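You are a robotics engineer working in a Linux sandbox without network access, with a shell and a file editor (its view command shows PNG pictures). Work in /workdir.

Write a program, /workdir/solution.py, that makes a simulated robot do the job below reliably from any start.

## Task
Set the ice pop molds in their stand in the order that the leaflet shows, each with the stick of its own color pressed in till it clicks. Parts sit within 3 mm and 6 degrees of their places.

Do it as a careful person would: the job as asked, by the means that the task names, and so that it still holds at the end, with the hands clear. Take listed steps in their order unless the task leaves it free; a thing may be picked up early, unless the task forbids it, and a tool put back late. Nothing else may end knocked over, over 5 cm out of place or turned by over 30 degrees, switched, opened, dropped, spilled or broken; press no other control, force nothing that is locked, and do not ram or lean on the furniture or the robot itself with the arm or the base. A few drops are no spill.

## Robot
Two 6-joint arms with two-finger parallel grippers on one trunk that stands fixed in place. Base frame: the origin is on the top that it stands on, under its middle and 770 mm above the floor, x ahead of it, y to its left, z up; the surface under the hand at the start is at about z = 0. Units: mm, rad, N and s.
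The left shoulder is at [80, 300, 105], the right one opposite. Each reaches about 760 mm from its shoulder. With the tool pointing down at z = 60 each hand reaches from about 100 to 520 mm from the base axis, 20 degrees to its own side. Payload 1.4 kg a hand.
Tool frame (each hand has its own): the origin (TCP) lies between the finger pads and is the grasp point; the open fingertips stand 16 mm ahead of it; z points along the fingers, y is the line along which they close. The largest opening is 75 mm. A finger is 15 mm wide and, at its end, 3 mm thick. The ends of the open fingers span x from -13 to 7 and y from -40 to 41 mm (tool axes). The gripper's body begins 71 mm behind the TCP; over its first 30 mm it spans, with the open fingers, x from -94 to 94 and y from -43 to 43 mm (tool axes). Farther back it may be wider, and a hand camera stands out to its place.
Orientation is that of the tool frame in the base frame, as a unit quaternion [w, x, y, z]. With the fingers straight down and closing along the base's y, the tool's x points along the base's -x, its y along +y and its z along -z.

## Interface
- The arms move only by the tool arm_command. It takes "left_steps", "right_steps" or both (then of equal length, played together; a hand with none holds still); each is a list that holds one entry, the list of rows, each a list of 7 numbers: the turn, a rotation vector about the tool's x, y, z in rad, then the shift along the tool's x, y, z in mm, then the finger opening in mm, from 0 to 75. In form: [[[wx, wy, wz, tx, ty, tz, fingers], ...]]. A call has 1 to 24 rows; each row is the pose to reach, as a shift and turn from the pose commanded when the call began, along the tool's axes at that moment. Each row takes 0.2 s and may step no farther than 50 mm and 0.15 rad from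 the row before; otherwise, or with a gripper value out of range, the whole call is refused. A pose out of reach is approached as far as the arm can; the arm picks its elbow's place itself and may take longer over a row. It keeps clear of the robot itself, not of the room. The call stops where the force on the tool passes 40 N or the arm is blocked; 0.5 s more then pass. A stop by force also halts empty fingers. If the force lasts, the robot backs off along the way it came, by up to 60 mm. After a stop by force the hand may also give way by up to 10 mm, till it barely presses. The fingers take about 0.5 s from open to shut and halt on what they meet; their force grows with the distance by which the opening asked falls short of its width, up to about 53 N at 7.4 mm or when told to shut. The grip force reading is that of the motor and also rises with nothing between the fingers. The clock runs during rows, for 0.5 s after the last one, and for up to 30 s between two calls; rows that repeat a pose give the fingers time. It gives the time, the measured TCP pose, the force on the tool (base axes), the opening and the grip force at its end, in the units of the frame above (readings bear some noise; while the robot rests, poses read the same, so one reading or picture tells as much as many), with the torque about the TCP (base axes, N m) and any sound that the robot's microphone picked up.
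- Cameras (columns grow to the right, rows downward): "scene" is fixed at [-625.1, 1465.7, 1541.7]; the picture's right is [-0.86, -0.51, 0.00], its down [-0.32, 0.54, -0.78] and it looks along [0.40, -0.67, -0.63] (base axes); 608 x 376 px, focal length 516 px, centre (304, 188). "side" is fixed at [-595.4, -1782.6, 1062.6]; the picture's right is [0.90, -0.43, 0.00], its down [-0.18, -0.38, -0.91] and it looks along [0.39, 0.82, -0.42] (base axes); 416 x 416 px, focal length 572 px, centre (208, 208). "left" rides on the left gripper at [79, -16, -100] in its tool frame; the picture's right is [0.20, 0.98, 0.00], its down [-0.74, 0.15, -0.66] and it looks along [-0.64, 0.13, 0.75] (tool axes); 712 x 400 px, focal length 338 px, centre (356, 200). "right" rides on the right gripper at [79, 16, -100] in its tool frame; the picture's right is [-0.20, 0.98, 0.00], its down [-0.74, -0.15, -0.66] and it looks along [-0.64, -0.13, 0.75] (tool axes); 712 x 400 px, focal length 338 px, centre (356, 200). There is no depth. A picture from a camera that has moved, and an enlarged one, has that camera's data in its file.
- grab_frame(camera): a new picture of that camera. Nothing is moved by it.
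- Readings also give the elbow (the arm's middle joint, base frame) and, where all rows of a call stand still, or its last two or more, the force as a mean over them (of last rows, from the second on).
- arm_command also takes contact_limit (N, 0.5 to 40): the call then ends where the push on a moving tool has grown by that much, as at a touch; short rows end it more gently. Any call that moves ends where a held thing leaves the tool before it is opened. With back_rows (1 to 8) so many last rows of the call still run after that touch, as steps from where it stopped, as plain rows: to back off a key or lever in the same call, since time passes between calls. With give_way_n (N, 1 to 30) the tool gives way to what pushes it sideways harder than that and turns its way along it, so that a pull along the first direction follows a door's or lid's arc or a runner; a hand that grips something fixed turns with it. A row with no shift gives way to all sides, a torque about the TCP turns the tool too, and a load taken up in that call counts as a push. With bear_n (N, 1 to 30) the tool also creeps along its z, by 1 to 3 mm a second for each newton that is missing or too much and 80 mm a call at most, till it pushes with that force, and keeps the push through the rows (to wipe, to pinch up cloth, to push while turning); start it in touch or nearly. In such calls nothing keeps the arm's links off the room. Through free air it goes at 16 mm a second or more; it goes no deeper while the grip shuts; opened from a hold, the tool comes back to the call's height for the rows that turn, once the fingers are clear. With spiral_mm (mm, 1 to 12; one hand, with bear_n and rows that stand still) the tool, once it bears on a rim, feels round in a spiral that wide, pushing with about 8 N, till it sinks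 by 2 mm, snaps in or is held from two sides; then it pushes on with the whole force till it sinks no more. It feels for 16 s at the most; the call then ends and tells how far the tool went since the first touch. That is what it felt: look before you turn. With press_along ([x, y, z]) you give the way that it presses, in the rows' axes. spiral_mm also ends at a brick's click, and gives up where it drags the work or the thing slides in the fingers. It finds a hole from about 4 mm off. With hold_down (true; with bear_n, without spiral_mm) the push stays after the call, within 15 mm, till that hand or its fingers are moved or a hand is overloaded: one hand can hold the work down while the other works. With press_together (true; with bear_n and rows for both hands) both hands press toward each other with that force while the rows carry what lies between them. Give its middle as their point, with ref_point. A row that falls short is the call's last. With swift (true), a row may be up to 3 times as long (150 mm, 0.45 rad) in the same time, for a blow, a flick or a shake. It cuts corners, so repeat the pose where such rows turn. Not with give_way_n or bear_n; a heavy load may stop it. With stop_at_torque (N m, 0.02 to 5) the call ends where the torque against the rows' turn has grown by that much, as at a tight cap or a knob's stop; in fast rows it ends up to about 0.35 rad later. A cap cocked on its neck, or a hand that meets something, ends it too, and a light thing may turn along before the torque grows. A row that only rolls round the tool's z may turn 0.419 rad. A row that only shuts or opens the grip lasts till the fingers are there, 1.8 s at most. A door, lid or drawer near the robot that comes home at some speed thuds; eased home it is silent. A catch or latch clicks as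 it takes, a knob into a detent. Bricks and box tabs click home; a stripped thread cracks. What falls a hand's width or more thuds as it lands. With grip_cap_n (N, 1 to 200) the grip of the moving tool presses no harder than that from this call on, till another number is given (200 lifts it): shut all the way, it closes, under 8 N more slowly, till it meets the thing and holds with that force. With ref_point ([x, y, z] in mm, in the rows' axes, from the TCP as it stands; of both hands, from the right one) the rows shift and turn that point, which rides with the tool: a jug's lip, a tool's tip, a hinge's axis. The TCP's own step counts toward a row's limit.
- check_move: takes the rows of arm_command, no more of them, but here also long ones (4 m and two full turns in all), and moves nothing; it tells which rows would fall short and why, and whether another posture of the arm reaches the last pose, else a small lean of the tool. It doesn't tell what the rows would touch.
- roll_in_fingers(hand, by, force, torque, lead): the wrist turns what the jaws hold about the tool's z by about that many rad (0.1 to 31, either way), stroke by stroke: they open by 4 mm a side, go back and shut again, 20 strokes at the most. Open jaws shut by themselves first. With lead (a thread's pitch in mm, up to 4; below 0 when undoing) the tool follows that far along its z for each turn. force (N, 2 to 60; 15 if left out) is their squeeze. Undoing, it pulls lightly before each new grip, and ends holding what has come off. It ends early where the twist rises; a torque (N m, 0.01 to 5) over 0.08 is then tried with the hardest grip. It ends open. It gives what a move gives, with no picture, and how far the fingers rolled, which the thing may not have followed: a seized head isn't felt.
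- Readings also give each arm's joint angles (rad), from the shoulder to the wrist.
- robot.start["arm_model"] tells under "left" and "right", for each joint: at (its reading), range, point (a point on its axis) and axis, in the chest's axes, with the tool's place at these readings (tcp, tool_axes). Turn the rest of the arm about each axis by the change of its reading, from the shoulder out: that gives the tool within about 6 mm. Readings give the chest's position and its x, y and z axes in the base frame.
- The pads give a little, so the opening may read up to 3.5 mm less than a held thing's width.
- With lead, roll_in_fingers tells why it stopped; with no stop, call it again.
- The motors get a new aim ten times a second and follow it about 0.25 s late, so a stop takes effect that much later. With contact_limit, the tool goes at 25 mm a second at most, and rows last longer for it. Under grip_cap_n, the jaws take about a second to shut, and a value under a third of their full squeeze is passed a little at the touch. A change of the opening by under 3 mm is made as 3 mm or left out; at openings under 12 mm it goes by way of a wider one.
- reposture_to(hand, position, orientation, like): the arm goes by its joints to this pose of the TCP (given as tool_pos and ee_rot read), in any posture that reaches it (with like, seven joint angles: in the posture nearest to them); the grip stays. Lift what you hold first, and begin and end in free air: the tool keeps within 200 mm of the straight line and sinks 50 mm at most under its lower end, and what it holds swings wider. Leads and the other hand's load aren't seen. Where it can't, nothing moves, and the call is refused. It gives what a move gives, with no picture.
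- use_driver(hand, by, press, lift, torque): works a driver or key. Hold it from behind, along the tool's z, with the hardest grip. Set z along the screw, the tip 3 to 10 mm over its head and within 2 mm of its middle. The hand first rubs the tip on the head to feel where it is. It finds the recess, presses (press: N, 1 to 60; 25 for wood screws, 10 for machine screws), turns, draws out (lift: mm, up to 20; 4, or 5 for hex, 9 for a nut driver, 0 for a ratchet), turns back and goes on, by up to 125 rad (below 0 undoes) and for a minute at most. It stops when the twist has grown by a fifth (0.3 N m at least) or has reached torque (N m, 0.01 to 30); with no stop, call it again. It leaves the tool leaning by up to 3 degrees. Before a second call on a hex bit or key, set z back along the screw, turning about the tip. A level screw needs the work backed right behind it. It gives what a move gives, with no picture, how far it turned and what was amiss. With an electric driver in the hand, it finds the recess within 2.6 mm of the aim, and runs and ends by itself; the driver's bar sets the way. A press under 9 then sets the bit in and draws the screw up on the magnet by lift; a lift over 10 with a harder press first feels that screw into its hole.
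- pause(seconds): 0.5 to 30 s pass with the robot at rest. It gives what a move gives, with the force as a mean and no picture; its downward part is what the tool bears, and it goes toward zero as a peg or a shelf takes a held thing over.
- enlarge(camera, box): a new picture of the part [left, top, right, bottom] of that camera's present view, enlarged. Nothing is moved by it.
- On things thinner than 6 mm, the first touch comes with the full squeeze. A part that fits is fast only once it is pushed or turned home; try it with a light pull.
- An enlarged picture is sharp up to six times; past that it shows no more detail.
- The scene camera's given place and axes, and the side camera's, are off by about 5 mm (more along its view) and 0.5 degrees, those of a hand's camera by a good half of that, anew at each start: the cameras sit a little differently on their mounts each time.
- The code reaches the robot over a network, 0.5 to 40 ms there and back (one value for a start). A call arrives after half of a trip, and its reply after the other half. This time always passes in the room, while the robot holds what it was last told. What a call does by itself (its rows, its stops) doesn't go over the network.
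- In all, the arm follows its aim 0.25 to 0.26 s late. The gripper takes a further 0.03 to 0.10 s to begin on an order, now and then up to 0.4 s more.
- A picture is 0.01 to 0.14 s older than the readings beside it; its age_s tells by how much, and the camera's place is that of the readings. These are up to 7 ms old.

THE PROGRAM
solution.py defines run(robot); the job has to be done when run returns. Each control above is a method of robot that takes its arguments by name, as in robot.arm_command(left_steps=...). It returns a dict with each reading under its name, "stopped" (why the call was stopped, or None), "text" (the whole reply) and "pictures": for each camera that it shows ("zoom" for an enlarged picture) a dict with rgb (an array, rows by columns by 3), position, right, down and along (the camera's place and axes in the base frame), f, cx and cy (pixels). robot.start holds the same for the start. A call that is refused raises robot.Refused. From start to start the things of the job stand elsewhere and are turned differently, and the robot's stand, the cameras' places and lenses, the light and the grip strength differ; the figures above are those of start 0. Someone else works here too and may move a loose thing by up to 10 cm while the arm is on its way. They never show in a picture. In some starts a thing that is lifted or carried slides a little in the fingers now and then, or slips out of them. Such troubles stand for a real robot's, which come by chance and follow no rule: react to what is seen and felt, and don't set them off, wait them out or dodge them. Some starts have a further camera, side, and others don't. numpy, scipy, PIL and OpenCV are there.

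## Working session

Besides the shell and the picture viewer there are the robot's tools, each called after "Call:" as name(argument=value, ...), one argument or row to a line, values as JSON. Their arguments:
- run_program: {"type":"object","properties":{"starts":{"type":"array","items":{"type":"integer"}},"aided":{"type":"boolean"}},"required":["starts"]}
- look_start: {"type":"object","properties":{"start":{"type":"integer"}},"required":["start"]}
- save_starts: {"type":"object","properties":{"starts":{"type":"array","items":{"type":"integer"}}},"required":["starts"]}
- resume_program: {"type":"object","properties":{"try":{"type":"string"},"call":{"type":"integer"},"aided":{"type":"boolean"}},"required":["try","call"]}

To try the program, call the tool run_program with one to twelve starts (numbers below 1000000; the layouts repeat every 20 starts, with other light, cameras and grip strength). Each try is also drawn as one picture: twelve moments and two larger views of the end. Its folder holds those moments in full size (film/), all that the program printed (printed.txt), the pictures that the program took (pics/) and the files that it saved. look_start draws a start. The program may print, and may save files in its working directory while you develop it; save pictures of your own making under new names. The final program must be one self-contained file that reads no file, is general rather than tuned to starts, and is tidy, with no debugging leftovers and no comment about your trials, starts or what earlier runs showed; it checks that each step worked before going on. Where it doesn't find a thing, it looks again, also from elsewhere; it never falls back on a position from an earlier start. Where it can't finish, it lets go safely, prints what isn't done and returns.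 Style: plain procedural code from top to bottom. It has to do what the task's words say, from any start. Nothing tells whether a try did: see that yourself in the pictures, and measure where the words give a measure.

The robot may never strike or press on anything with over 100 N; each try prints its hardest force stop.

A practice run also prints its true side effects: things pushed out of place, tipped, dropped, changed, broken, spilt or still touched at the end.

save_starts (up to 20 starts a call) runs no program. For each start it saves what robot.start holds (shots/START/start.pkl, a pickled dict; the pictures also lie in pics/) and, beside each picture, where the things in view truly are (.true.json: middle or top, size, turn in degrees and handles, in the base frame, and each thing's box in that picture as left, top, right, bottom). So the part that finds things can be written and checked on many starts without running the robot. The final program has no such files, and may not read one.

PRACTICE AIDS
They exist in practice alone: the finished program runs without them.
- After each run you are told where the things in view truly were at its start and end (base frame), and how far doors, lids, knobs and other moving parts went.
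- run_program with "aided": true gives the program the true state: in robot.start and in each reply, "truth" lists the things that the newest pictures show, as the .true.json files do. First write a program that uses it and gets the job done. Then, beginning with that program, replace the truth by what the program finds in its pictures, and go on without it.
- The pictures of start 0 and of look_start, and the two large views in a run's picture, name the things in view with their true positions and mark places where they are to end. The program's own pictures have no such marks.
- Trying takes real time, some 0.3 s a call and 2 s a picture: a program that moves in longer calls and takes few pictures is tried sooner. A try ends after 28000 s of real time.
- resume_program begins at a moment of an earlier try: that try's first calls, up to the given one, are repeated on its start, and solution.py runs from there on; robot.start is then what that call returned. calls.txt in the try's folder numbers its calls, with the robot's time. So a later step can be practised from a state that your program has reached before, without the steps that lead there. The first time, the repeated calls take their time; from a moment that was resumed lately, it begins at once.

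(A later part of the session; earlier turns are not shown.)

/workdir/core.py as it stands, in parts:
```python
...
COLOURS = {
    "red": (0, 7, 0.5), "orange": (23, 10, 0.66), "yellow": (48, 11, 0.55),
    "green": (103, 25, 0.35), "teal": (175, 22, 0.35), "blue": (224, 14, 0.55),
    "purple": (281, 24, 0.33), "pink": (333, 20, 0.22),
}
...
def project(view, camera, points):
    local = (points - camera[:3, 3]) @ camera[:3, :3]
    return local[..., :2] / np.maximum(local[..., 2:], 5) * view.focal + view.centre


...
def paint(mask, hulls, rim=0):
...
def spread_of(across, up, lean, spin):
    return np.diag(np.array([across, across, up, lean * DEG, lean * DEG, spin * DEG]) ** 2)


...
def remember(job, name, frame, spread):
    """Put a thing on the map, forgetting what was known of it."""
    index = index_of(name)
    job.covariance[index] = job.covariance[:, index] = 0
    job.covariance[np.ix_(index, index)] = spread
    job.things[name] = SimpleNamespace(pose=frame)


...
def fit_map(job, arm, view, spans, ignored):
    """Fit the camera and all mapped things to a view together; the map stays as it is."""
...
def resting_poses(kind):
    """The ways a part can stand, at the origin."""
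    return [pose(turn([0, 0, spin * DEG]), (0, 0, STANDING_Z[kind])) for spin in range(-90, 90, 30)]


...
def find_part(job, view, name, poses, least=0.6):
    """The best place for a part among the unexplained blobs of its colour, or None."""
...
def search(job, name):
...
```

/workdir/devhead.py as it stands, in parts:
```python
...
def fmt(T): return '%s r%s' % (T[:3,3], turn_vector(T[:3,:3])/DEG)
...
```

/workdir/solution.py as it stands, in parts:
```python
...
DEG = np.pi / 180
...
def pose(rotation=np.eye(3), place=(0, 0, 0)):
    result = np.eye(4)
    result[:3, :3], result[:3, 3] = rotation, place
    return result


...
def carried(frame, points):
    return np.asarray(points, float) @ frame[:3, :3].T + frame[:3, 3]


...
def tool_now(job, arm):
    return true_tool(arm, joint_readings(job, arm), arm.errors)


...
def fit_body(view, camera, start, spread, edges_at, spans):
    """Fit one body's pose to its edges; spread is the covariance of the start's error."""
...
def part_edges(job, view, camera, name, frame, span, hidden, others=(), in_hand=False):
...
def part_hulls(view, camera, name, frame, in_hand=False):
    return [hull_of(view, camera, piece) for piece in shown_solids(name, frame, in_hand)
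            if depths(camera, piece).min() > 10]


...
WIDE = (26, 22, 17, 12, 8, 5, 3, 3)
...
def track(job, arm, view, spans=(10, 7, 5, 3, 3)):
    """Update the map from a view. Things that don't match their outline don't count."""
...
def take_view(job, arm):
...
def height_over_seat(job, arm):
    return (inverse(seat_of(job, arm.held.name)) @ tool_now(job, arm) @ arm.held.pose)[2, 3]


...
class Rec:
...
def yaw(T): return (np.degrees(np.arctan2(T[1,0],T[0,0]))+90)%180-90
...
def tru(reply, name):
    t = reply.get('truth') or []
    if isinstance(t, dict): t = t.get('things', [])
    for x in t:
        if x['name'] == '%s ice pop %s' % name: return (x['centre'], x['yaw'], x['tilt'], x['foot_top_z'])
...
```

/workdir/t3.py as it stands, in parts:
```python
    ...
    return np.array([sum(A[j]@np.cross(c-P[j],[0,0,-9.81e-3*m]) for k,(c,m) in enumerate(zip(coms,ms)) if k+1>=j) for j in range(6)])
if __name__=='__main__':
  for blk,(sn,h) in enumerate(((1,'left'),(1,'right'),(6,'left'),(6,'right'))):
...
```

```bash
cd /workdir && awk '/== blue stick/{f=1} /== purple stick/{f=0} f' runs/026_start0/dbg.txt | cut -c1-200; echo; awk '/== purple stick/{f=1} /== pink stick/{f=0} f' runs/026_start4/dbg.txt | cut -c1-200; N=4 python3 rep.py 026_start4 '^(36|37)[0-9] .*held|^4[01][0-9] .*held'
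```

```text
298 t324 == blue stick hand=right tilt=30.00 askew=15.00 width=22.35
300 t329 check seen=0.77/86 err=[-0.7 -1.1  0.3  0.4]
302 t330 check seen=0.84/97 err=[-0.5 -1.   0.3  0.4]
307 t337 held share=0.94 swing=0 change=[-0.2 -0.2  1.4 -0.3  0.1 -0.1]
307 t337 inhand err=[-0.   0.5 -2.5  1.2]
311 t341 entered h=-11.77 err=[-0.1 -0.2 -2.1  0.8]
312 t342 lowered h=1.63 err=[-0.7 -0.2 -2.7  0.8]
313 t342 held share=0.86 swing=0 change=[-0.5  0.1  1.2 -0.1 -0.6 -0.7]
313 t342 inhand err=[ 1.1  0.  -3.5  1.5]
314 t345 press 10 0 h0=0.85 h=0.42 F=[-0.1, 1.6, 7.8] heard=None stop=None truth=([289.0, 43.0, 101.0], -91.0, 1, [48.0, 154.0])
316 t348 press 16 0 h0=1.24 h=-0.11 F=[-1.0, -0.4, 14.1] heard=None stop=None truth=([290.0, 41.0, 101.0], -91.0, 1, [47.0, 154.0])
318 t352 press 22 0 h0=5.19 h=-1.15 F=[-1.6, -4.8, 21.3] heard=None stop=None truth=([290.0, 42.0, 101.0], -91.0, 1, [47.0, 154.0])
320 t355 press 22 4 h0=1.21 h=-2.13 F=[-1.4, -4.1, 21.5] heard=None stop=None truth=([290.0, 44.0, 101.0], -88.0, 2, [47.0, 154.0])
322 t359 press 22 -4 h0=0 h=-4.80 F=[0.6, 0.4, 21.4] heard=None stop=None truth=([295.0, 43.0, 98.0], -95.0, 1, [44.0, 151.0])
324 t362 press 28 0 h0=0 h=-10.28 F=[1.4, 0.5, 27.7] heard=None stop=None truth=([294.0, 42.0, 98.0], -92.0, 0, [44.0, 151.0])
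326 t366 press 28 7 h0=0 h=-10.77 F=[0.8, 0.7, 28.1] heard=None stop=None truth=([294.0, 42.0, 97.0], -85.0, 0, [44.0, 151.0])
328 t368 !! blue stick a move was refused: row 1 steps farther than a row can; nothing moved stop=None at=[ 315.9 -360.1  119.3] truth=([294.0, 42.0, 97.0], -85.0, 1, [44.0, 151.0])
336 t376 search truth=([295.0, 42.0, 97.0], -86.0, 1, [44.0, 151.0]) found=False
338 t378 search truth=([295.0, 42.0, 97.0], -86.0, 1, [44.0, 151.0]) found=False
340 t381 search truth=([295.0, 42.0, 97.0], -86.0, 1, [44.0, 151.0]) found=False
342 t383 search truth=([295.0, 42.0, 97.0], -86.0, 1, [44.0, 151.0]) found=False
344 t386 search truth=([295.0, 42.0, 97.0], -86.0, 1, [44.0, 151.0]) found=[292.5  42.7 144. ]
345 t386 == blue stick hand=left tilt=22.50 askew=0.00 width=22.00
347 t388 check seen=0.84/55 err=[-0.6 -0.  -3.7 -0.2]
349 t390 check seen=0.86/58 err=[-1.   0.1 -3.2  0.3]
352 t392 held share=0.84 swing=0 change=[-0.7  0.8 -0.6 -1.9 -1.  -2.3]
352 t392 inhand err=[ 0.1  1.8 -2.4  3.2]
353 t394 press 10 0 h0=0 h=-3.23 F=[-2.8, 2.1, 5.6] heard=None stop=None truth=([295.0, 42.0, 98.0], -93.0, 2, [44.0, 152.0])
355 t398 press 16 0 h0=0 h=-4.11 F=[1.0, -2.6, 15.7] heard=None stop=None truth=([295.0, 43.0, 97.0], -92.0, 2, [44.0, 151.0])
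357 t401 press 22 0 h0=0 h=-5.54 F=[-0.6, 1.3, 18.9] heard=None stop=None truth=([295.0, 43.0, 97.0], -92.0, 2, [44.0, 151.0])
359 t405 press 22 4 h0=0 h=-6.80 F=[0.2, 0.0, 20.2] heard=snap stop=None truth=([295.0, 43.0, 97.0], -89.0, 2, [44.0, 151.0])
363 t408 seated seen=0.75/59 err=[-3.2  0.3 -0.8 -0.3]

350 t400 == purple stick hand=right tilt=25.00 askew=0.00 width=22.00
352 t403 check seen=0.79/84 err=[ 1.1 -2.7  0.1  0.9]
354 t405 check seen=0.82/99 err=[ 1.2 -2.7  0.1  0.8]
360 t412 held share=0.91 swing=0 change=[-0.2 -1.3  1.9  0.9 -1.   1.6]
360 t412 inhand err=[ 2.8 -1.9 -1.7 -1.4]
363 t415 entered h=-16.84 err=[ 3.  -2.9 -1.9 -1.5]
364 t416 lowered h=4.87 err=[ 2.7 -2.5 -2.2 -1.6]
365 t416 held share=0.85 swing=0 change=[-0.2 -0.5  1.5  0.7 -0.8  0.7]
365 t416 inhand err=[ 4.2 -3.4 -3.5 -2.6]
366 t419 press 10 0 h0=3.58 h=-0.83 F=[0.9, 0.8, 9.1] heard=None stop=None truth=([290.0, -25.0, 101.0], -87.0, 1, [47.0, 155.0])
368 t422 press 16 0 h0=1.51 h=-1.55 F=[-1.0, -1.7, 13.9] heard=None stop=None truth=([290.0, -24.0, 101.0], -87.0, 1, [47.0, 154.0])
370 t426 press 22 0 h0=0.02 h=-3.71 F=[0.6, 0.1, 21.2] heard=None stop=None truth=([290.0, -23.0, 101.0], -88.0, 1, [47.0, 154.0])
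372 t429 press 22 4 h0=0.10 h=-4.25 F=[0.3, 1.3, 22.4] heard=None stop=None truth=([290.0, -23.0, 101.0], -83.0, 1, [47.0, 154.0])
374 t430 !! purple stick a move was refused: row 1 steps farther than a row can; nothing moved stop=None at=[ 393.  -212.6  119.1] truth=([290.0, -23.0, 101.0], -83.0, 1, [47.0, 154.0])
381 t438 search truth=([295.0, -22.0, 98.0], -86.0, 1, [45.0, 151.0]) found=False
383 t440 search truth=([295.0, -22.0, 98.0], -86.0, 1, [45.0, 151.0]) found=False
385 t443 search truth=([295.0, -22.0, 98.0], -86.0, 1, [45.0, 151.0]) found=False
387 t445 search truth=([295.0, -22.0, 98.0], -86.0, 1, [45.0, 151.0]) found=False
389 t448 search truth=([295.0, -22.0, 98.0], -86.0, 1, [45.0, 151.0]) found=[294.6 -26.  150.2]
390 t448 == purple stick hand=right tilt=25.00 askew=0.00 width=22.00
392 t450 check seen=0.73/56 err=[ 0.3 -3.7 -2.5 -0.2]
394 t452 check seen=0.83/59 err=[ 0.5 -3.6 -2.2 -0.2]
398 t455 held share=0.82 swing=0 change=[ 0.1 -0.5  1.3  1.3 -2.   2.3]
398 t455 inhand err=[ 2.8 -3.3 -3.4 -2.9]
399 t458 press 10 0 h0=0 h=-3.34 F=[-0.7, 0.2, 6.5] heard=None stop=None truth=([295.0, -23.0, 98.0], -87.0, 2, [44.0, 152.0])
401 t461 press 16 0 h0=0 h=-4.18 F=[0.1, -0.3, 11.9] heard=None stop=None truth=([295.0, -23.0, 98.0], -87.0, 2, [44.0, 152.0])
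403 t465 press 22 0 h0=0 h=-4.96 F=[-0.4, -0.5, 18.9] heard=None stop=None truth=([295.0, -23.0, 98.0], -87.0, 1, [44.0, 152.0])
405 t468 press 22 4 h0=0 h=-6.74 F=[0.6, 0.4, 19.7] heard=None stop=None truth=([295.0, -22.0, 98.0], -83.0, 1, [44.0, 151.0])
407 t472 press 22 -4 h0=0 h=-6.95 F=[1.1, 1.7, 22.1] heard=None stop=None truth=([295.0, -23.0, 98.0], -91.0, 1, [44.0, 151.0])
409 t475 press 28 0 h0=0 h=-11.22 F=[1.8, 3.4, 27.4] heard=None stop=None truth=([294.0, -23.0, 98.0], -87.0, 1, [44.0, 151.0])
411 t479 press 28 7 h0=0 h=-11.98 F=[-0.2, 1.8, 28.9] heard=None stop=None truth=([295.0, -23.0, 97.0], -82.0, 1, [44.0, 151.0])
413 t481 !! purple stick a move was refused: row 1 steps farther than a row can; nothing moved stop=None at=[294.8 -26.  148.8] truth=([295.0, -22.0, 98.0], -82.0, 0, [44.0, 151.0])
420 t488 search truth=([295.0, -23.0, 98.0], -85.0, 1, [44.0, 151.0]) found=False
422 t490 search truth=([295.0, -23.0, 98.0], -85.0, 1, [44.0, 151.0]) found=False
424 t493 search truth=([295.0, -23.0, 98.0], -85.0, 1, [44.0, 151.0]) found=False
426 t495 search truth=([295.0, -23.0, 98.0], -85.0, 1, [44.0, 151.0]) found=False
428 t498 search truth=([295.0, -23.0, 98.0], -85.0, 1, [44.0, 151.0]) found=[294.2 -27.1 150. ]
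429 t498 == purple stick hand=right tilt=25.00 askew=0.00 width=22.00
431 t500 check seen=0.75/56 err=[ 0.2 -3.5 -3.2 -0.2]
433 t502 check seen=0.86/58 err=[ 0.3 -3.5 -2.9 -0.5]
436 t504 held share=0.84 swing=0 change=[-0.1 -0.6  1.   1.8 -1.8  2.1]
436 t504 inhand err=[ 2.5 -4.6 -3.8 -3.1]
437 t506 press 10 0 h0=0 h=-3.68 F=[-0.3, -0.2, 5.8] heard=None stop=None truth=([295.0, -23.0, 98.0], -87.0, 2, [44.0, 151.0])
439 t510 press 16 0 h0=0 h=-4.59 F=[0.3, 0.8, 12.7] heard=None stop=None truth=([295.0, -23.0, 98.0], -88.0, 1, [44.0, 151.0])
441 t513 press 22 0 h0=0 h=-6.21 F=[1.1, 1.0, 19.2] heard=None stop=None truth=([294.0, -23.0, 97.0], -87.0, 1, [44.0, 151.0])
443 t517 press 22 4 h0=0 h=-7.10 F=[0.0, 1.8, 20.4] heard=None stop=None truth=([295.0, -23.0, 98.0], -83.0, 1, [44.0, 151.0])
445 t520 press 22 -4 h0=0 h=-7.45 F=[-0.1, 0.5, 21.8] heard=snap stop=None truth=([295.0, -23.0, 97.0], -91.0, 1, [44.0, 151.0])
449 t524 seated seen=0.62/55 err=[-1.8 -4.5 -0.5 -0.2]
DIVERGED at 398 grab_frame arm_command
```

View /workdir/v/a.png

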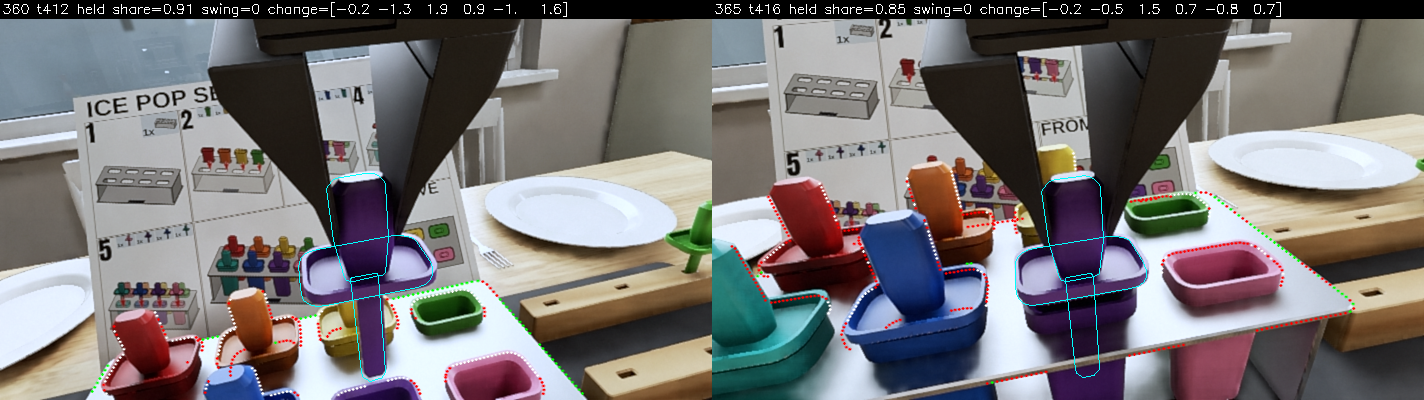

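```bash
cd /workdir && cat > harvest.py <<'EOF'
# replay runs and store every 'held' view with the job's state before the fit
import sys,glob,pickle,cv2,os,importlib.util,copy,numpy as np
out=[]
for run in sorted(sum((glob.glob(f'/workdir/runs/{a}*') for a in sys.argv[2:]),[])):
    spec=importlib.util.spec_from_file_location('sol',run+'/solution.py'); S=importlib.util.module_from_spec(spec); spec.loader.exec_module(S)
    start,log=pickle.load(open(run+'/log.pkl','rb'))
    files={c:sorted((f for f in glob.glob(f'{run}/pics/*_{c}.png') if '/000_' not in f),key=lambda f:int(os.path.basename(f).split('_')[0])) for c in ('left','right','scene','side','zoom')}
    class End(BaseException): pass
    class Replay:
        class Refused(Exception): pass
        def __init__(s): s.start=start; s.i=0; s.n={c:0 for c in files}; s.last=None
        def __getattr__(s,name):
            def call(**kw):
                if s.i>=len(log): raise End()
                n,k,r=log[s.i]; s.i+=1
                if n!=name: print('DIVERGED at',s.i,n,name); raise End()
                if isinstance(r,tuple): raise s.Refused(r[1])
                r=dict(r)
                if r.get('pictures'):
                    r['pictures']={c:dict(p) for c,p in r['pictures'].items()}
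                    for c,p in r['pictures'].items():
                        s.file=files[c][s.n[c]]
                        p['rgb']=cv2.imread(s.file)[...,::-1].copy(); s.n[c]+=1; s.last=p
                return r
            return call
    R=Replay()
    def hook(job,arm,tag,view,line):
        if view is not None:
            j=copy.copy(job); j.robot=None; j.reply={k:v for k,v in job.reply.items() if k!='pictures'}
            out.append(pickle.loads(pickle.dumps(dict(run=os.path.basename(run),call=R.i,tag=tag,job=j,hand=arm.hand,file=R.file,pic={k:v for k,v in R.last.items() if k!='rgb'},truth=log[R.i-1][2].get('truth'),camera=view.camera,mount=view.mount,angles=view.angles))))
    S._HOOK=hook; S.Rec.save=lambda s:None
    os.chdir('/tmp')
    try: S.run(R)
    except End: pass
    print(run,len(out))
pickle.dump(out,open('/workdir/'+sys.argv[1],'wb'))
EOF
time python3 harvest.py h1.pkl 025 026
```

```text
DIVERGED at 366 arm_command grab_frame
/workdir/runs/025_start2 59
not done: []
/workdir/runs/026_start0 139
not done: []
/workdir/runs/026_start1 214
not done: []
/workdir/runs/026_start3 285
DIVERGED at 398 grab_frame arm_command
/workdir/runs/026_start4 366
real	2m5.973s
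user	3m34.163s
sys	0m0.992s
```

```bash
cd /workdir && cat > t19.py <<'EOF'
import pickle,cv2,copy,sys,numpy as np
import solution as S
from solution import *
H=pickle.load(open('h1.pkl','rb'))
def mkview(h):
    job=copy.deepcopy(h['job']); arm=job.arms[h['hand']]
    pic=dict(h['pic'],rgb=cv2.imread(h['file'])[...,::-1].copy())
    job.robot=SimpleNamespace(grab_frame=lambda camera:{'pictures':{camera:pic}},log=[])
    return job,arm,take_view(job,arm)
def relerr(job,arm,h,P):
    nm=arm.held.name; r={'truth':h['truth']}
    ts,tm=tru(r,nm),tru(r,(nm[0],'mold'))
    if ts is None or tm is None: return None
    T=tool_now(job,arm)@P; M=job.things[nm[0],'mold'].pose
    e=(carried(T,(0,0,-53))-carried(M,(0,0,-44)))-(np.array(ts[0])-tm[0])
    return np.r_[e,(yaw(T)-yaw(M)-(ts[1]-tm[1])+90)%180-90]
if __name__=='__main__':
  res={}
  for h in H:
    if h['tag']!='held': continue
    job,arm,view=mkview(h); held=arm.held
    if held.name[1]!='stick': continue
    low=height_over_seat(job,arm)<40
    alone, mold = SimpleNamespace(things={}), (held.name[0], "mold")
    twin = part_hulls(view, view.camera, mold, job.things[mold].pose)
    def edges_at(frame, span): return part_edges(alone, view, view.mount, held.name, frame, span, view.fingers, twin, True)
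    a=held.pose[:3,2]
    def sp(v,spin):
        s=np.diag(np.array(v)**2); s[3:,3:]+=np.outer(a,a)*(spin*DEG)**2; return s
    P={'none':held.pose}
    for k,s in {'wide':sp([3,.7,3,DEG,5*DEG,DEG],4),'old':sp([3,.7,3,DEG,5*DEG,DEG],0),'tight':sp([.5,.5,.5,.3*DEG,.5*DEG,.3*DEG],0.3)}.items():
        P[k]=fit_body(view,view.mount,held.pose,s,edges_at,WIDE[2:])[0]
    track(job,arm,view)
    for k,p in P.items():
        e=relerr(job,arm,h,p)
        if e is not None and np.abs(e).max()<10: res.setdefault((low,k,h['run']),[]).append(e)
  for k,v in sorted(res.items()): print(k,len(v),np.mean(v,0),np.std(v,0))
EOF
python3 t19.py
```

```text
(np.False_, 'none', '025_start2') 6 [-1.3  0.9  0.1  0.3] [0.5 0.5 0.5 1. ]
(np.False_, 'none', '026_start0') 7 [ 0.7 -0.2 -0.9  0.4] [0.5 0.8 0.8 0.5]
(np.False_, 'none', '026_start1') 8 [-0.3  0.  -1.3  0.1] [0.6 0.8 0.2 0.7]
(np.False_, 'none', '026_start3') 8 [-0.3 -0.4 -1.   0.3] [0.4 0.8 0.8 1. ]
(np.False_, 'none', '026_start4') 6 [-0.2  1.5 -1.1 -0.3] [0.7 1.2 0.6 0.4]
(np.False_, 'old', '025_start2') 6 [-0.3  0.8 -1.3  0.2] [1.  0.3 0.5 0.7]
(np.False_, 'old', '026_start0') 7 [ 2.2 -0.3 -2.6  0.5] [0.4 0.5 0.6 0.4]
(np.False_, 'old', '026_start1') 8 [ 1.1 -0.3 -2.7  0. ] [0.5 0.8 0.5 0.7]
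(np.False_, 'old', '026_start3') 8 [ 1.4 -0.4 -2.2  0.2] [0.9 0.7 0.9 0.9]
(np.False_, 'old', '026_start4') 6 [ 2.   1.2 -2.2 -0.7] [0.6 0.6 0.3 0.4]
(np.False_, 'tight', '025_start2') 6 [-1.4  0.7 -0.5  0.3] [0.5 0.4 0.5 0.9]
(np.False_, 'tight', '026_start0') 7 [ 0.8 -0.3 -1.7  0.5] [0.4 0.5 0.5 0.5]
(np.False_, 'tight', '026_start1') 8 [ 0.  -0.2 -1.7  0.1] [0.6 0.8 0.2 0.7]
(np.False_, 'tight', '026_start3') 8 [ 0.1 -0.4 -1.4  0.3] [0.6 0.6 0.7 1. ]
(np.False_, 'tight', '026_start4') 6 [ 0.5  1.2 -1.3 -0.4] [0.8 0.7 0.4 0.4]
(np.False_, 'wide', '025_start2') 6 [-0.4  0.8 -1.2  0.1] [1.1 0.3 0.6 0.6]
(np.False_, 'wide', '026_start0') 7 [ 2.2 -0.3 -2.6  0.5] [0.4 0.5 0.6 0.4]
(np.False_, 'wide', '026_start1') 8 [ 1.2 -0.3 -2.7 -0. ] [0.5 0.8 0.5 0.8]
(np.False_, 'wide', '026_start3') 8 [ 1.4 -0.4 -2.2  0.1] [0.9 0.7 0.9 0.9]
(np.False_, 'wide', '026_start4') 6 [ 1.9  1.2 -2.2 -1.2] [0.6 0.6 0.3 0.5]
(np.True_, 'none', '026_start0') 9 [ 2.4 -0.9 -2.7  0.1] [0.6 0.3 0.6 0.7]
(np.True_, 'none', '026_start1') 7 [ 1.4 -0.4 -2.7 -0.3] [1.  0.9 0.6 0.4]
(np.True_, 'none', '026_start3') 7 [ 2.  -0.4 -2.7 -0.1] [0.6 0.7 0.4 1. ]
(np.True_, 'none', '026_start4') 6 [ 2.8  0.2 -1.8 -1.3] [0.7 0.7 0.4 0.5]
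(np.True_, 'old', '026_start0') 9 [ 3.7 -0.6 -3.2  0.2] [0.7 0.8 1.1 0.8]
(np.True_, 'old', '026_start1') 7 [ 3.3 -0.6 -3.8 -0.3] [0.8 1.  0.7 0.5]
(np.True_, 'old', '026_start3') 7 [ 3.5 -0.6 -3.5 -0.2] [0.5 1.  0.6 1. ]
(np.True_, 'old', '026_start4') 6 [ 4.   0.  -2.4 -1.3] [0.3 0.7 0.9 0.6]
(np.True_, 'tight', '026_start0') 9 [ 2.6 -0.7 -2.6  0.1] [0.6 0.5 0.7 0.7]
(np.True_, 'tight', '026_start1') 7 [ 1.5 -0.5 -2.7 -0.3] [1.  0.9 0.6 0.4]
(np.True_, 'tight', '026_start3') 7 [ 2.1 -0.5 -2.7 -0.1] [0.6 0.8 0.4 1. ]
(np.True_, 'tight', '026_start4') 6 [ 2.9  0.  -1.8 -1.3] [0.7 0.7 0.5 0.5]
(np.True_, 'wide', '026_start0') 9 [ 3.5 -0.6 -3.1  0.5] [0.6 0.8 1.1 1.5]
(np.True_, 'wide', '026_start1') 7 [ 3.3 -0.5 -3.7 -0.6] [0.8 1.  0.7 1.1]
(np.True_, 'wide', '026_start3') 7 [ 3.5 -0.6 -3.5 -0.2] [0.5 1.  0.6 1.2]
(np.True_, 'wide', '026_start4') 6 [ 4.  -0.  -2.5 -1.4] [0.4 0.7 0.9 1.2]
```

```bash
cd /workdir && cat > t20.py <<'EOF'
from t19 import *
ims=[]
sel=[h for h in H if h['tag']=='held' and h['job'].arms[h['hand']].held.name[1]=='stick']
for h in sel:
    job,arm,view=mkview(h); held=arm.held
    if height_over_seat(job,arm)<40 or (h['run'],held.name[0]) not in [('025_start2','green'),('025_start2','pink'),('026_start1','orange'),('026_start3','green'),('026_start0','yellow'),('026_start4','red')]: continue
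    alone=SimpleNamespace(things={})
    def edges_at(frame, span): return part_edges(alone, view, view.mount, held.name, frame, span, view.fingers, (), True)
    p=fit_body(view,view.mount,held.pose,np.diag(np.array([.5,.5,.5,.3*DEG,.5*DEG,.3*DEG])**2),edges_at,WIDE[2:])[0]
    hs=part_hulls(view,view.mount,held.name,p,True); c=np.vstack(hs); c=((c.min(0)+c.max(0))/2).astype(int); x0,y0=c[0]-80,max(c[1]-110,0)
    im=cv2.resize(view.image.astype(np.uint8)[y0:y0+220,x0:x0+160,::-1],None,fx=3,fy=3,interpolation=cv2.INTER_CUBIC)
    pts,nor,off,clear=edges_at(p,3)
    for q in project(view,view.mount,pts): cv2.circle(im,tuple(np.round(((q-[x0,y0]+.5)*3-.5)*8).astype(int).tolist()),8,(255,255,0),-1,cv2.LINE_AA,3)
    ims.append(im[::-1,::-1])
cv2.imwrite('v/a.png',np.vstack([np.hstack(ims[:3]),np.hstack(ims[3:6])]))
EOF
python3 t20.py
```

```text
Traceback (most recent call last):
  File "/workdir/t20.py", line 15, in <module>
    cv2.imwrite('v/a.png',np.vstack([np.hstack(ims[:3]),np.hstack(ims[3:6])]))
                          ~~~~~~~~~^^^^^^^^^^^^^^^^^^^^^^^^^^^^^^^^^^^^^^^^^^
ValueError: all the input array dimensions except for the concatenation axis must match exactly, but along dimension 1, the array at index 0 has size 1440 and the array at index 1 has size 960
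```

View /workdir/v/a.png

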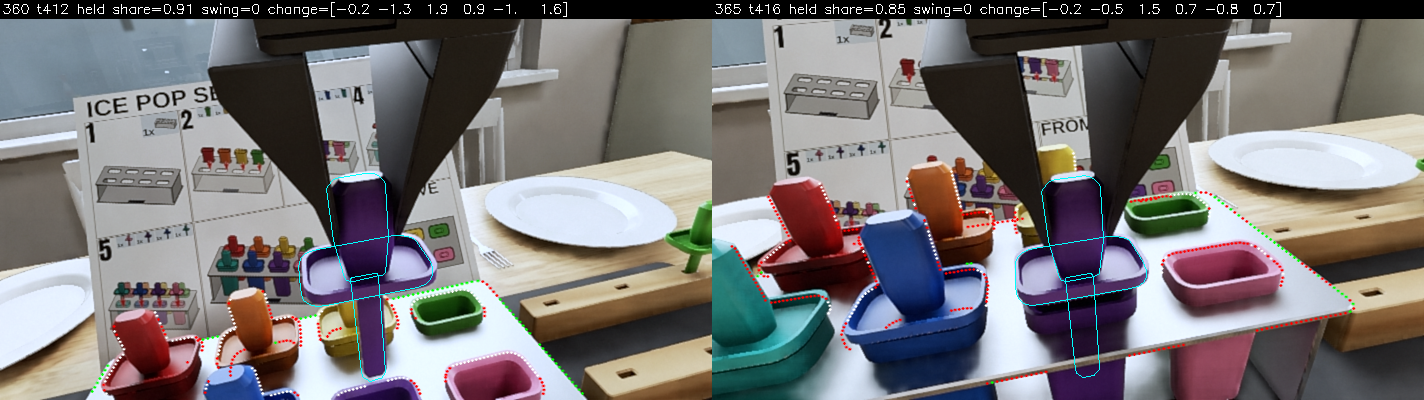

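```bash
cd /workdir && sed -i "s/^cv2.imwrite('v\/a.png'.*/cv2.imwrite('v\/a.png',np.hstack(ims[:3]))/" t20.py && python3 t20.py
```

```text
(no output)
```

View /workdir/v/a.png

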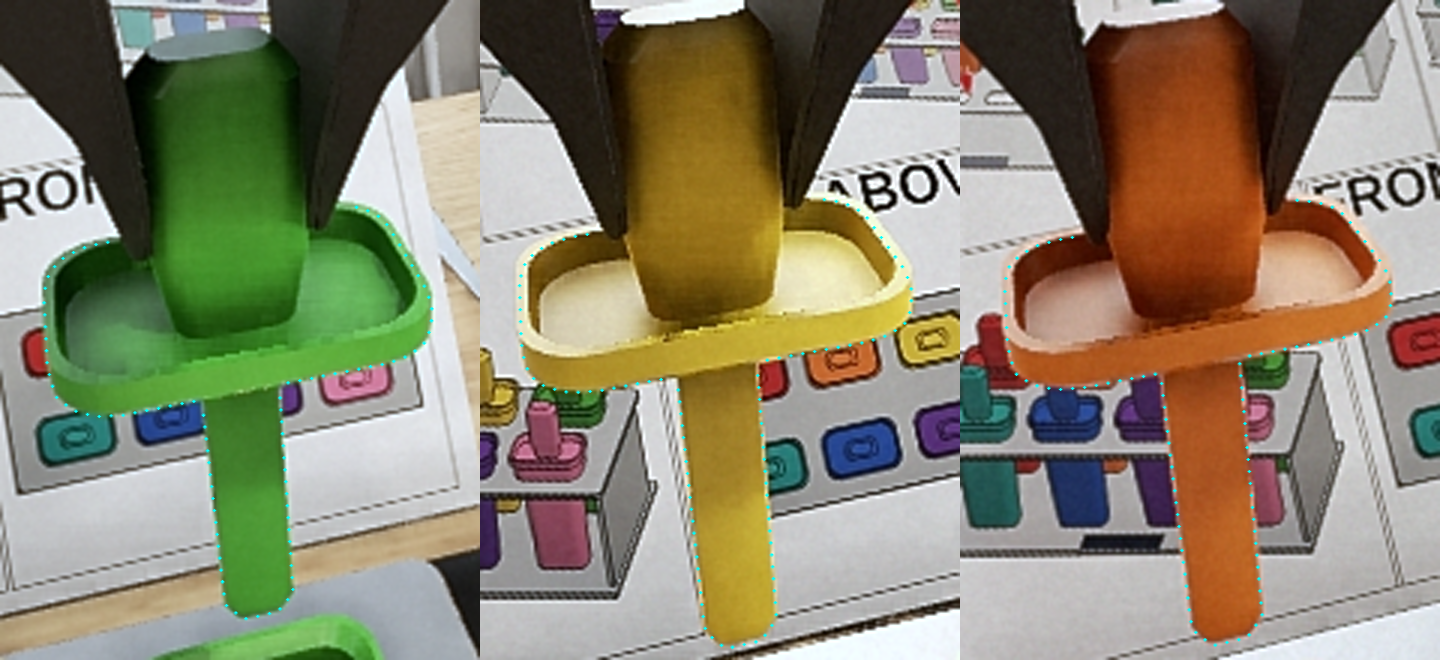

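```bash
cd /workdir && grep -h 'held' runs/02[56]*/dbg.txt | python3 -c "
import sys,re,numpy as np
for l in sys.stdin:
    v=np.array(re.search(r'\[(.*)\]',l)[1].split(),float); s=float(re.search(r'share=([\d.]+)',l)[1])
    if np.abs(v).max()>3 or s<0.8: print(l.strip())
"; cat > t21.py <<'EOF'
from t19 import *
hs=[h for h in H if h['run']=='026_start4' and h['tag']=='search'][:4]
ims=[]
for h in hs[:2]:
    job,arm,view=mkview(h)
    m=view.maps['green']
    im=view.image.astype(np.uint8)[...,::-1].copy()
    ims.append(np.hstack([im[::-1,::-1],cv2.cvtColor((m*255).astype(np.uint8),cv2.COLOR_GRAY2BGR)[::-1,::-1]]))
    name=('green','stick')
    f=find_part(job,view,name,resting_poses('stick'),0.2); print(None if f is None else fmt(f))
    f=find_part(job,view,name,resting_poses('stick')); print(None if f is None else fmt(f))
    if f is not None:
        remember(job,name,f,spread_of(20,.3,1,15)); print(fit_map(job, arm, view, (14, 12, 10, 8, 6, 4, 3), ()).seen)
cv2.imwrite('v/a.png',np.vstack(ims))
EOF
python3 t21.py
```

```text
286 t308 held share=0.72 swing=25 change=[-3.6  0.3  8.3 -1.4 28.  -0.8]
[ 403.2 -371.3  119. ] r[  0.   0. -90.]
None
[ 380.5 -361.8  119. ] r[  0.   0. -90.]
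[ 380.5 -361.8  119. ] r[  0.   0. -90.]
{('pink', 'stick'): (0.5384615384615384, 65), ('teal', 'stick'): (0.8545454545454545, 55), ('blue', 'stick'): (0.7567567567567568, 37), ('pink', 'mold'): (0.8333333333333334, 18), ('green', 'stick'): (0.3076923076923077, 26), ('purple', 'stick'): (0.8181818181818182, 33), ('green', 'mold'): (0.7407407407407407, 27), 'stand': (0.9830508474576272, 59)}Traceback (most recent call last):
  File "<string>", line 4, in <module>
    v=np.array(re.search(r'\[(.*)\]',l)[1].split(),float); s=float(re.search(r'share=([\d.]+)',l)[1])
ValueError: could not convert string to float: '158.2]'
```

View /workdir/v/a.png

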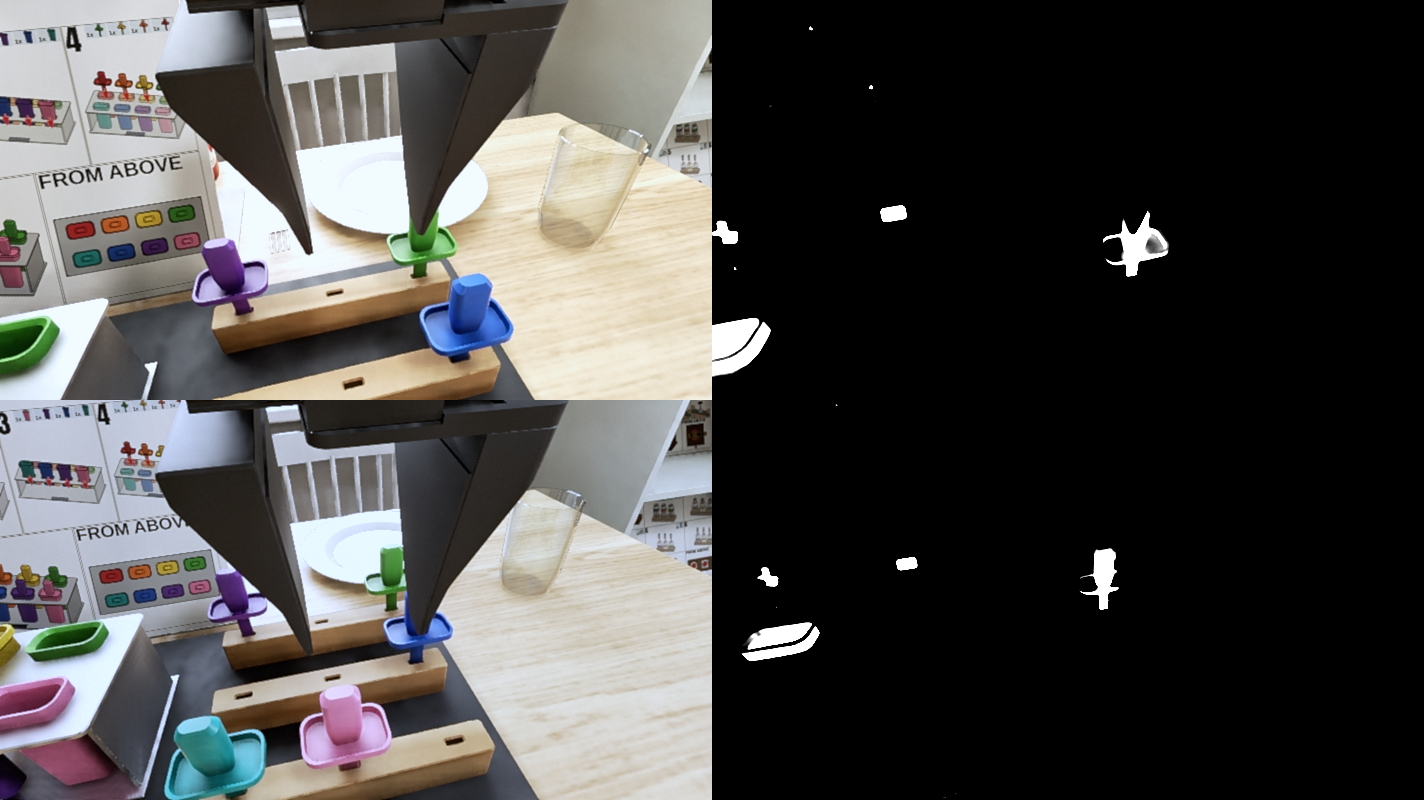

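```bash
cd /workdir && grep -B6 -A8 'swing=25' runs/02[56]*/dbg.txt | cut -c1-200; N=2 python3 rep.py 026_start3 '^28[0-9] .*held'
```

```text
runs/026_start0/dbg.txt-270 t292 check seen=0.94/54 err=[-2.2  0.1  0.  -0.4]
runs/026_start0/dbg.txt-272 t294 check seen=0.77/104 err=[-1.9  0.1 -0.1 -0.3]
runs/026_start0/dbg.txt-278 t301 held share=0.82 swing=0 change=[ 1.8  0.9  1.8  0.8 -1.1 -1.1]
runs/026_start0/dbg.txt-278 t301 inhand err=[-0.6  0.1 -2.4  0. ]
runs/026_start0/dbg.txt-284 t306 entered h=-17.40 err=[-0.2 -1.3 -1.7 -0.6]
runs/026_start0/dbg.txt-285 t308 lowered h=7.19 err=[-0.9 -1.2 -2.2 -0.6]
runs/026_start0/dbg.txt:286 t308 held share=0.72 swing=25 change=[-3.6  0.3  8.3 -1.4 28.  -0.8]
runs/026_start0/dbg.txt-286 t308 inhand err=[-0.4 -0.8 -1.6  0.4]
runs/026_start0/dbg.txt-287 t310 press 10 0 h0=7.69 h=6.02 F=[-1.0, -1.1, 10.9] heard=None stop=None truth=([295.0, 108.0, 105.0], -90.0, 1, [52.0, 159.0])
runs/026_start0/dbg.txt-289 t313 press 16 0 h0=7.75 h=2.62 F=[0.5, -2.3, 14.7] heard=None stop=None truth=([295.0, 109.0, 103.0], -90.0, 1, [49.0, 156.0])
runs/026_start0/dbg.txt-291 t317 press 16 0 h0=3.55 h=-1.26 F=[-0.4, -5.0, 12.0] heard=None stop=None truth=([295.0, 109.0, 99.0], -90.0, 1, [45.0, 152.0])
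runs/026_start0/dbg.txt-293 t320 press 22 0 h0=0.51 h=-3.80 F=[-0.1, -1.5, 19.8] heard=snap stop=None truth=([294.0, 109.0, 97.0], -90.0, 1, [43.0, 151.0])
runs/026_start0/dbg.txt-297 t324 seated seen=0.94/64 err=[-2.4  0.5 -0.7  0.5]
runs/026_start0/dbg.txt-298 t324 == blue stick hand=right tilt=30.00 askew=15.00 width=22.35
runs/026_start0/dbg.txt-300 t329 check seen=0.77/86 err=[-0.7 -1.1  0.3  0.4]
--
runs/026_start3/dbg.txt-171 t198 check seen=0.84/63 err=[-3.7 -0.4 -0.   1. ]
runs/026_start3/dbg.txt-173 t199 check seen=0.86/98 err=[-3.4 -0.2  0.1  1.1]
runs/026_start3/dbg.txt-179 t209 held share=0.91 swing=0 change=[-0.5 -0.1  1.   0.4 -1.5  0.3]
runs/026_start3/dbg.txt-179 t209 inhand err=[-3.7  0.3 -1.8  0.3]
runs/026_start3/dbg.txt-186 t216 entered h=-12.04 err=[-2.4 -0.3 -1.5  0.8]
runs/026_start3/dbg.txt-187 t217 lowered h=2.30 err=[-2.3  0.2 -2.1  1. ]
runs/026_start3/dbg.txt:188 t217 held share=0.79 swing=25 change=[-5.8 -0.2  6.3 -0.1 15.4  0.6]
runs/026_start3/dbg.txt-188 t217 inhand err=[-2.5 -0.4 -3.1  0.9]
runs/026_start3/dbg.txt-189 t220 press 10 0 h0=1.34 h=-4.33 F=[-0.1, -0.8, 7.9] heard=snap stop=None truth=([355.0, 109.0, 97.0], -91.0, 1, [43.0, 150.0])
runs/026_start3/dbg.txt-193 t223 seated seen=0.79/62 err=[-5.6  0.5 -1.2  0.4]
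runs/026_start3/dbg.txt-194 t223 == orange stick hand=right tilt=30.00 askew=15.00 width=22.35
runs/026_start3/dbg.txt-196 t228 check seen=0.71/86 err=[-3.9  0.9 -0.2 -0.1]
runs/026_start3/dbg.txt-198 t229 check seen=0.81/98 err=[-3.7  0.9 -0.2 -0.2]
runs/026_start3/dbg.txt-202 t236 held share=0.94 swing=0 change=[-0.4 -0.4  2.1 -0.6 -0.1 -0.7]
runs/026_start3/dbg.txt-202 t236 inhand err=[-3.4  0.5 -2.3  0.6]
--
runs/026_start4/dbg.txt-241 t275 check seen=0.61/84 err=[ 0.7 -4.  -0.1 -0.6]
runs/026_start4/dbg.txt-243 t276 check seen=0.75/96 err=[ 0.6 -4.  -0.2 -0.7]
runs/026_start4/dbg.txt-250 t284 held share=0.91 swing=0 change=[-0.8 -0.3  2.1 -0.2 -0.8  0.5]
runs/026_start4/dbg.txt-250 t284 inhand err=[ 2.3 -1.9 -2.5 -1.2]
runs/026_start4/dbg.txt-257 t290 entered h=-18.30 err=[ 2.6 -2.8 -2.3 -1. ]
runs/026_start4/dbg.txt-258 t291 lowered h=5.91 err=[ 2.5 -3.1 -2.1 -0.8]
runs/026_start4/dbg.txt:259 t291 held share=0.80 swing=25 change=[-6.2 -0.4  3.8  0.2 18.7  0.7]
runs/026_start4/dbg.txt-259 t291 inhand err=[ 3.6 -3.6 -3.  -1.9]
runs/026_start4/dbg.txt-260 t294 press 10 0 h0=5.00 h=-0.80 F=[-3.5, -2.6, 7.2] heard=None stop=None truth=([349.0, -26.0, 101.0], -88.0, 1, [48.0, 154.0])
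runs/026_start4/dbg.txt-262 t297 press 16 0 h0=1.01 h=-1.42 F=[0.1, 1.9, 15.4] heard=None stop=None truth=([350.0, -25.0, 101.0], -88.0, 1, [47.0, 154.0])
runs/026_start4/dbg.txt-264 t301 press 22 0 h0=0.86 h=-4.16 F=[0.8, 0.3, 21.1] heard=None stop=None truth=([350.0, -26.0, 101.0], -88.0, 1, [47.0, 154.0])
runs/026_start4/dbg.txt-266 t304 press 22 4 h0=0.26 h=-4.39 F=[0.2, -0.3, 23.0] heard=None stop=None truth=([350.0, -25.0, 101.0], -84.0, 1, [47.0, 154.0])
runs/026_start4/dbg.txt-268 t308 press 22 -4 h0=0 h=-8.27 F=[1.9, 1.6, 23.2] heard=snap stop=None truth=([355.0, -24.0, 97.0], -91.0, 1, [44.0, 150.0])
runs/026_start4/dbg.txt-272 t312 seated seen=0.67/51 err=[-0.6 -2.5 -0.3  1. ]
runs/026_start4/dbg.txt-274 t315 search truth=([392.0, -360.0, 66.0], -90.0, 1, [13.0, 119.0]) found=False
not done: []
```

```bash
cd /workdir && cat > t22.py <<'EOF'
from t19 import *
ins={c:[] for c in COLOURS}; outs=[]
for h in H[::2]:
    if h['tag'] not in('check','search','seated'): continue
    job,arm,view=mkview(h); cam=h['camera']
    order=sorted((n for n in job.things if n!='stand'),key=lambda n:np.linalg.norm(job.things[n].pose[:3,3]-cam[:3,3]))
    hid=view.hidden.copy(); near=np.zeros_like(hid)
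    for n in order:
        hs=part_hulls(view,cam,n,job.things[n].pose)
        m=cv2.erode(paint(np.zeros_like(hid),hs),np.ones((5,5)))&(1-hid)
        pts=np.argwhere(m)[::7]
        if len(pts):
            d=np.linalg.norm(job.things[n].pose[:3,3]-cam[:3,3])
            # only above the plate when in the stand
            if not(n[1]=='mold' and abs(job.things[n].pose[1,3])<160) and d<330:
                ins[n[0]].append(np.c_[view.hue[tuple(pts.T)],view.saturation[tuple(pts.T)],view.value[tuple(pts.T)],np.full(len(pts),int(h['run'][-1]))])
                paint(near,hs,12)
        paint(hid,part_hulls(view,cam,n,job.things[n].pose,True),4)
    pts=np.argwhere(near&(1-hid))[::5]
    outs.append(np.c_[view.hue[tuple(pts.T)],view.saturation[tuple(pts.T)],view.value[tuple(pts.T)]])
outs=np.vstack(outs)
np.set_printoptions(precision=2)
ths=[.1,.15,.2,.25,.3,.4,.5,.6,.7]
print(ths)
for c,(mid,w,least) in COLOURS.items():
    a=np.vstack(ins[c]); dh=(a[:,0]-mid+180)%360-180
    print(c,least,'hue pct',np.percentile(dh[a[:,1]>.15],[2,10,50,90,98]),'low sat hue',np.percentile(dh[(a[:,1]>.12)&(a[:,1]<least)],[10,50,90]),'w',w)
    ok=(np.abs(dh)<w)&(a[:,1]*a[:,2]>.06)
    print('   in ',np.array([np.mean(ok&(a[:,1]>t)) for t in ths]))
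    ok=(np.abs((outs[:,0]-mid+180)%360-180)<w)&(outs[:,1]*outs[:,2]>.06)
    print('   out',np.array([100*np.mean(ok&(outs[:,1]>t)) for t in ths]),'%')
EOF
python3 t22.py
```

```text
[0.1, 0.15, 0.2, 0.25, 0.3, 0.4, 0.5, 0.6, 0.7]
red 0.5 hue pct [-14.69  -1.66   0.68   2.66   4.47] low sat hue [-18.68  -5.42   2.11] w 7
   in  [0.93 0.93 0.92 0.92 0.91 0.89 0.87 0.83 0.78]
   out [0.44 0.41 0.38 0.34 0.3  0.24 0.2  0.17 0.11] %
orange 0.66 hue pct [-11.56  -5.99   0.27   5.59   8.63] low sat hue [-7.83  0.43  9.04] w 10
   in  [0.94 0.93 0.93 0.92 0.91 0.89 0.86 0.83 0.8 ]
   out [10.56  9.86  9.17  8.76  8.34  7.44  5.15  2.38  0.85] %
yellow 0.55 hue pct [-9.06 -6.22 -0.63  4.52  7.15] low sat hue [-2.26  3.23  8.49] w 11
   in  [0.97 0.97 0.96 0.96 0.95 0.9  0.86 0.82 0.72]
   out [13.33 10.98  7.3   4.    1.88  0.24  0.19  0.15  0.07] %
green 0.35 hue pct [-5.89 -2.67  2.24  8.74 21.82] low sat hue [ 0.76 10.92 37.97] w 25
   in  [0.98 0.97 0.97 0.97 0.95 0.9  0.86 0.76 0.33]
   out [0.58 0.47 0.45 0.44 0.42 0.4  0.36 0.22 0.05] %
teal 0.35 hue pct [-7.09 -2.8   2.65  6.91 14.08] low sat hue [-2.26  6.4  22.75] w 22
   in  [0.99 0.99 0.98 0.98 0.97 0.94 0.9  0.82 0.59]
   out [0.8  0.52 0.49 0.45 0.38 0.27 0.23 0.13 0.02] %
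blue 0.55 hue pct [-6.23 -4.77 -2.5   2.33  8.45] low sat hue [-5.92 -2.35  1.74] w 14
   in  [0.99 0.99 0.99 0.98 0.98 0.94 0.9  0.86 0.78]
   out [4.14 2.14 1.53 1.44 1.33 0.89 0.47 0.32 0.18] %
purple 0.33 hue pct [-27.91 -17.05  -7.27   1.97  12.53] low sat hue [-34.62 -19.81  -8.86] w 24
   in  [0.95 0.95 0.94 0.93 0.92 0.88 0.83 0.57 0.22]
   out [0.65 0.63 0.57 0.51 0.49 0.45 0.39 0.07 0.02] %
pink 0.22 hue pct [-27.44  -9.99   1.43  10.3   13.58] low sat hue [-58.52 -18.96  -4.65] w 20
   in  [0.95 0.95 0.93 0.89 0.85 0.66 0.23 0.1  0.02]
   out [0.7  0.69 0.63 0.56 0.51 0.4  0.14 0.02 0.  ] %
```

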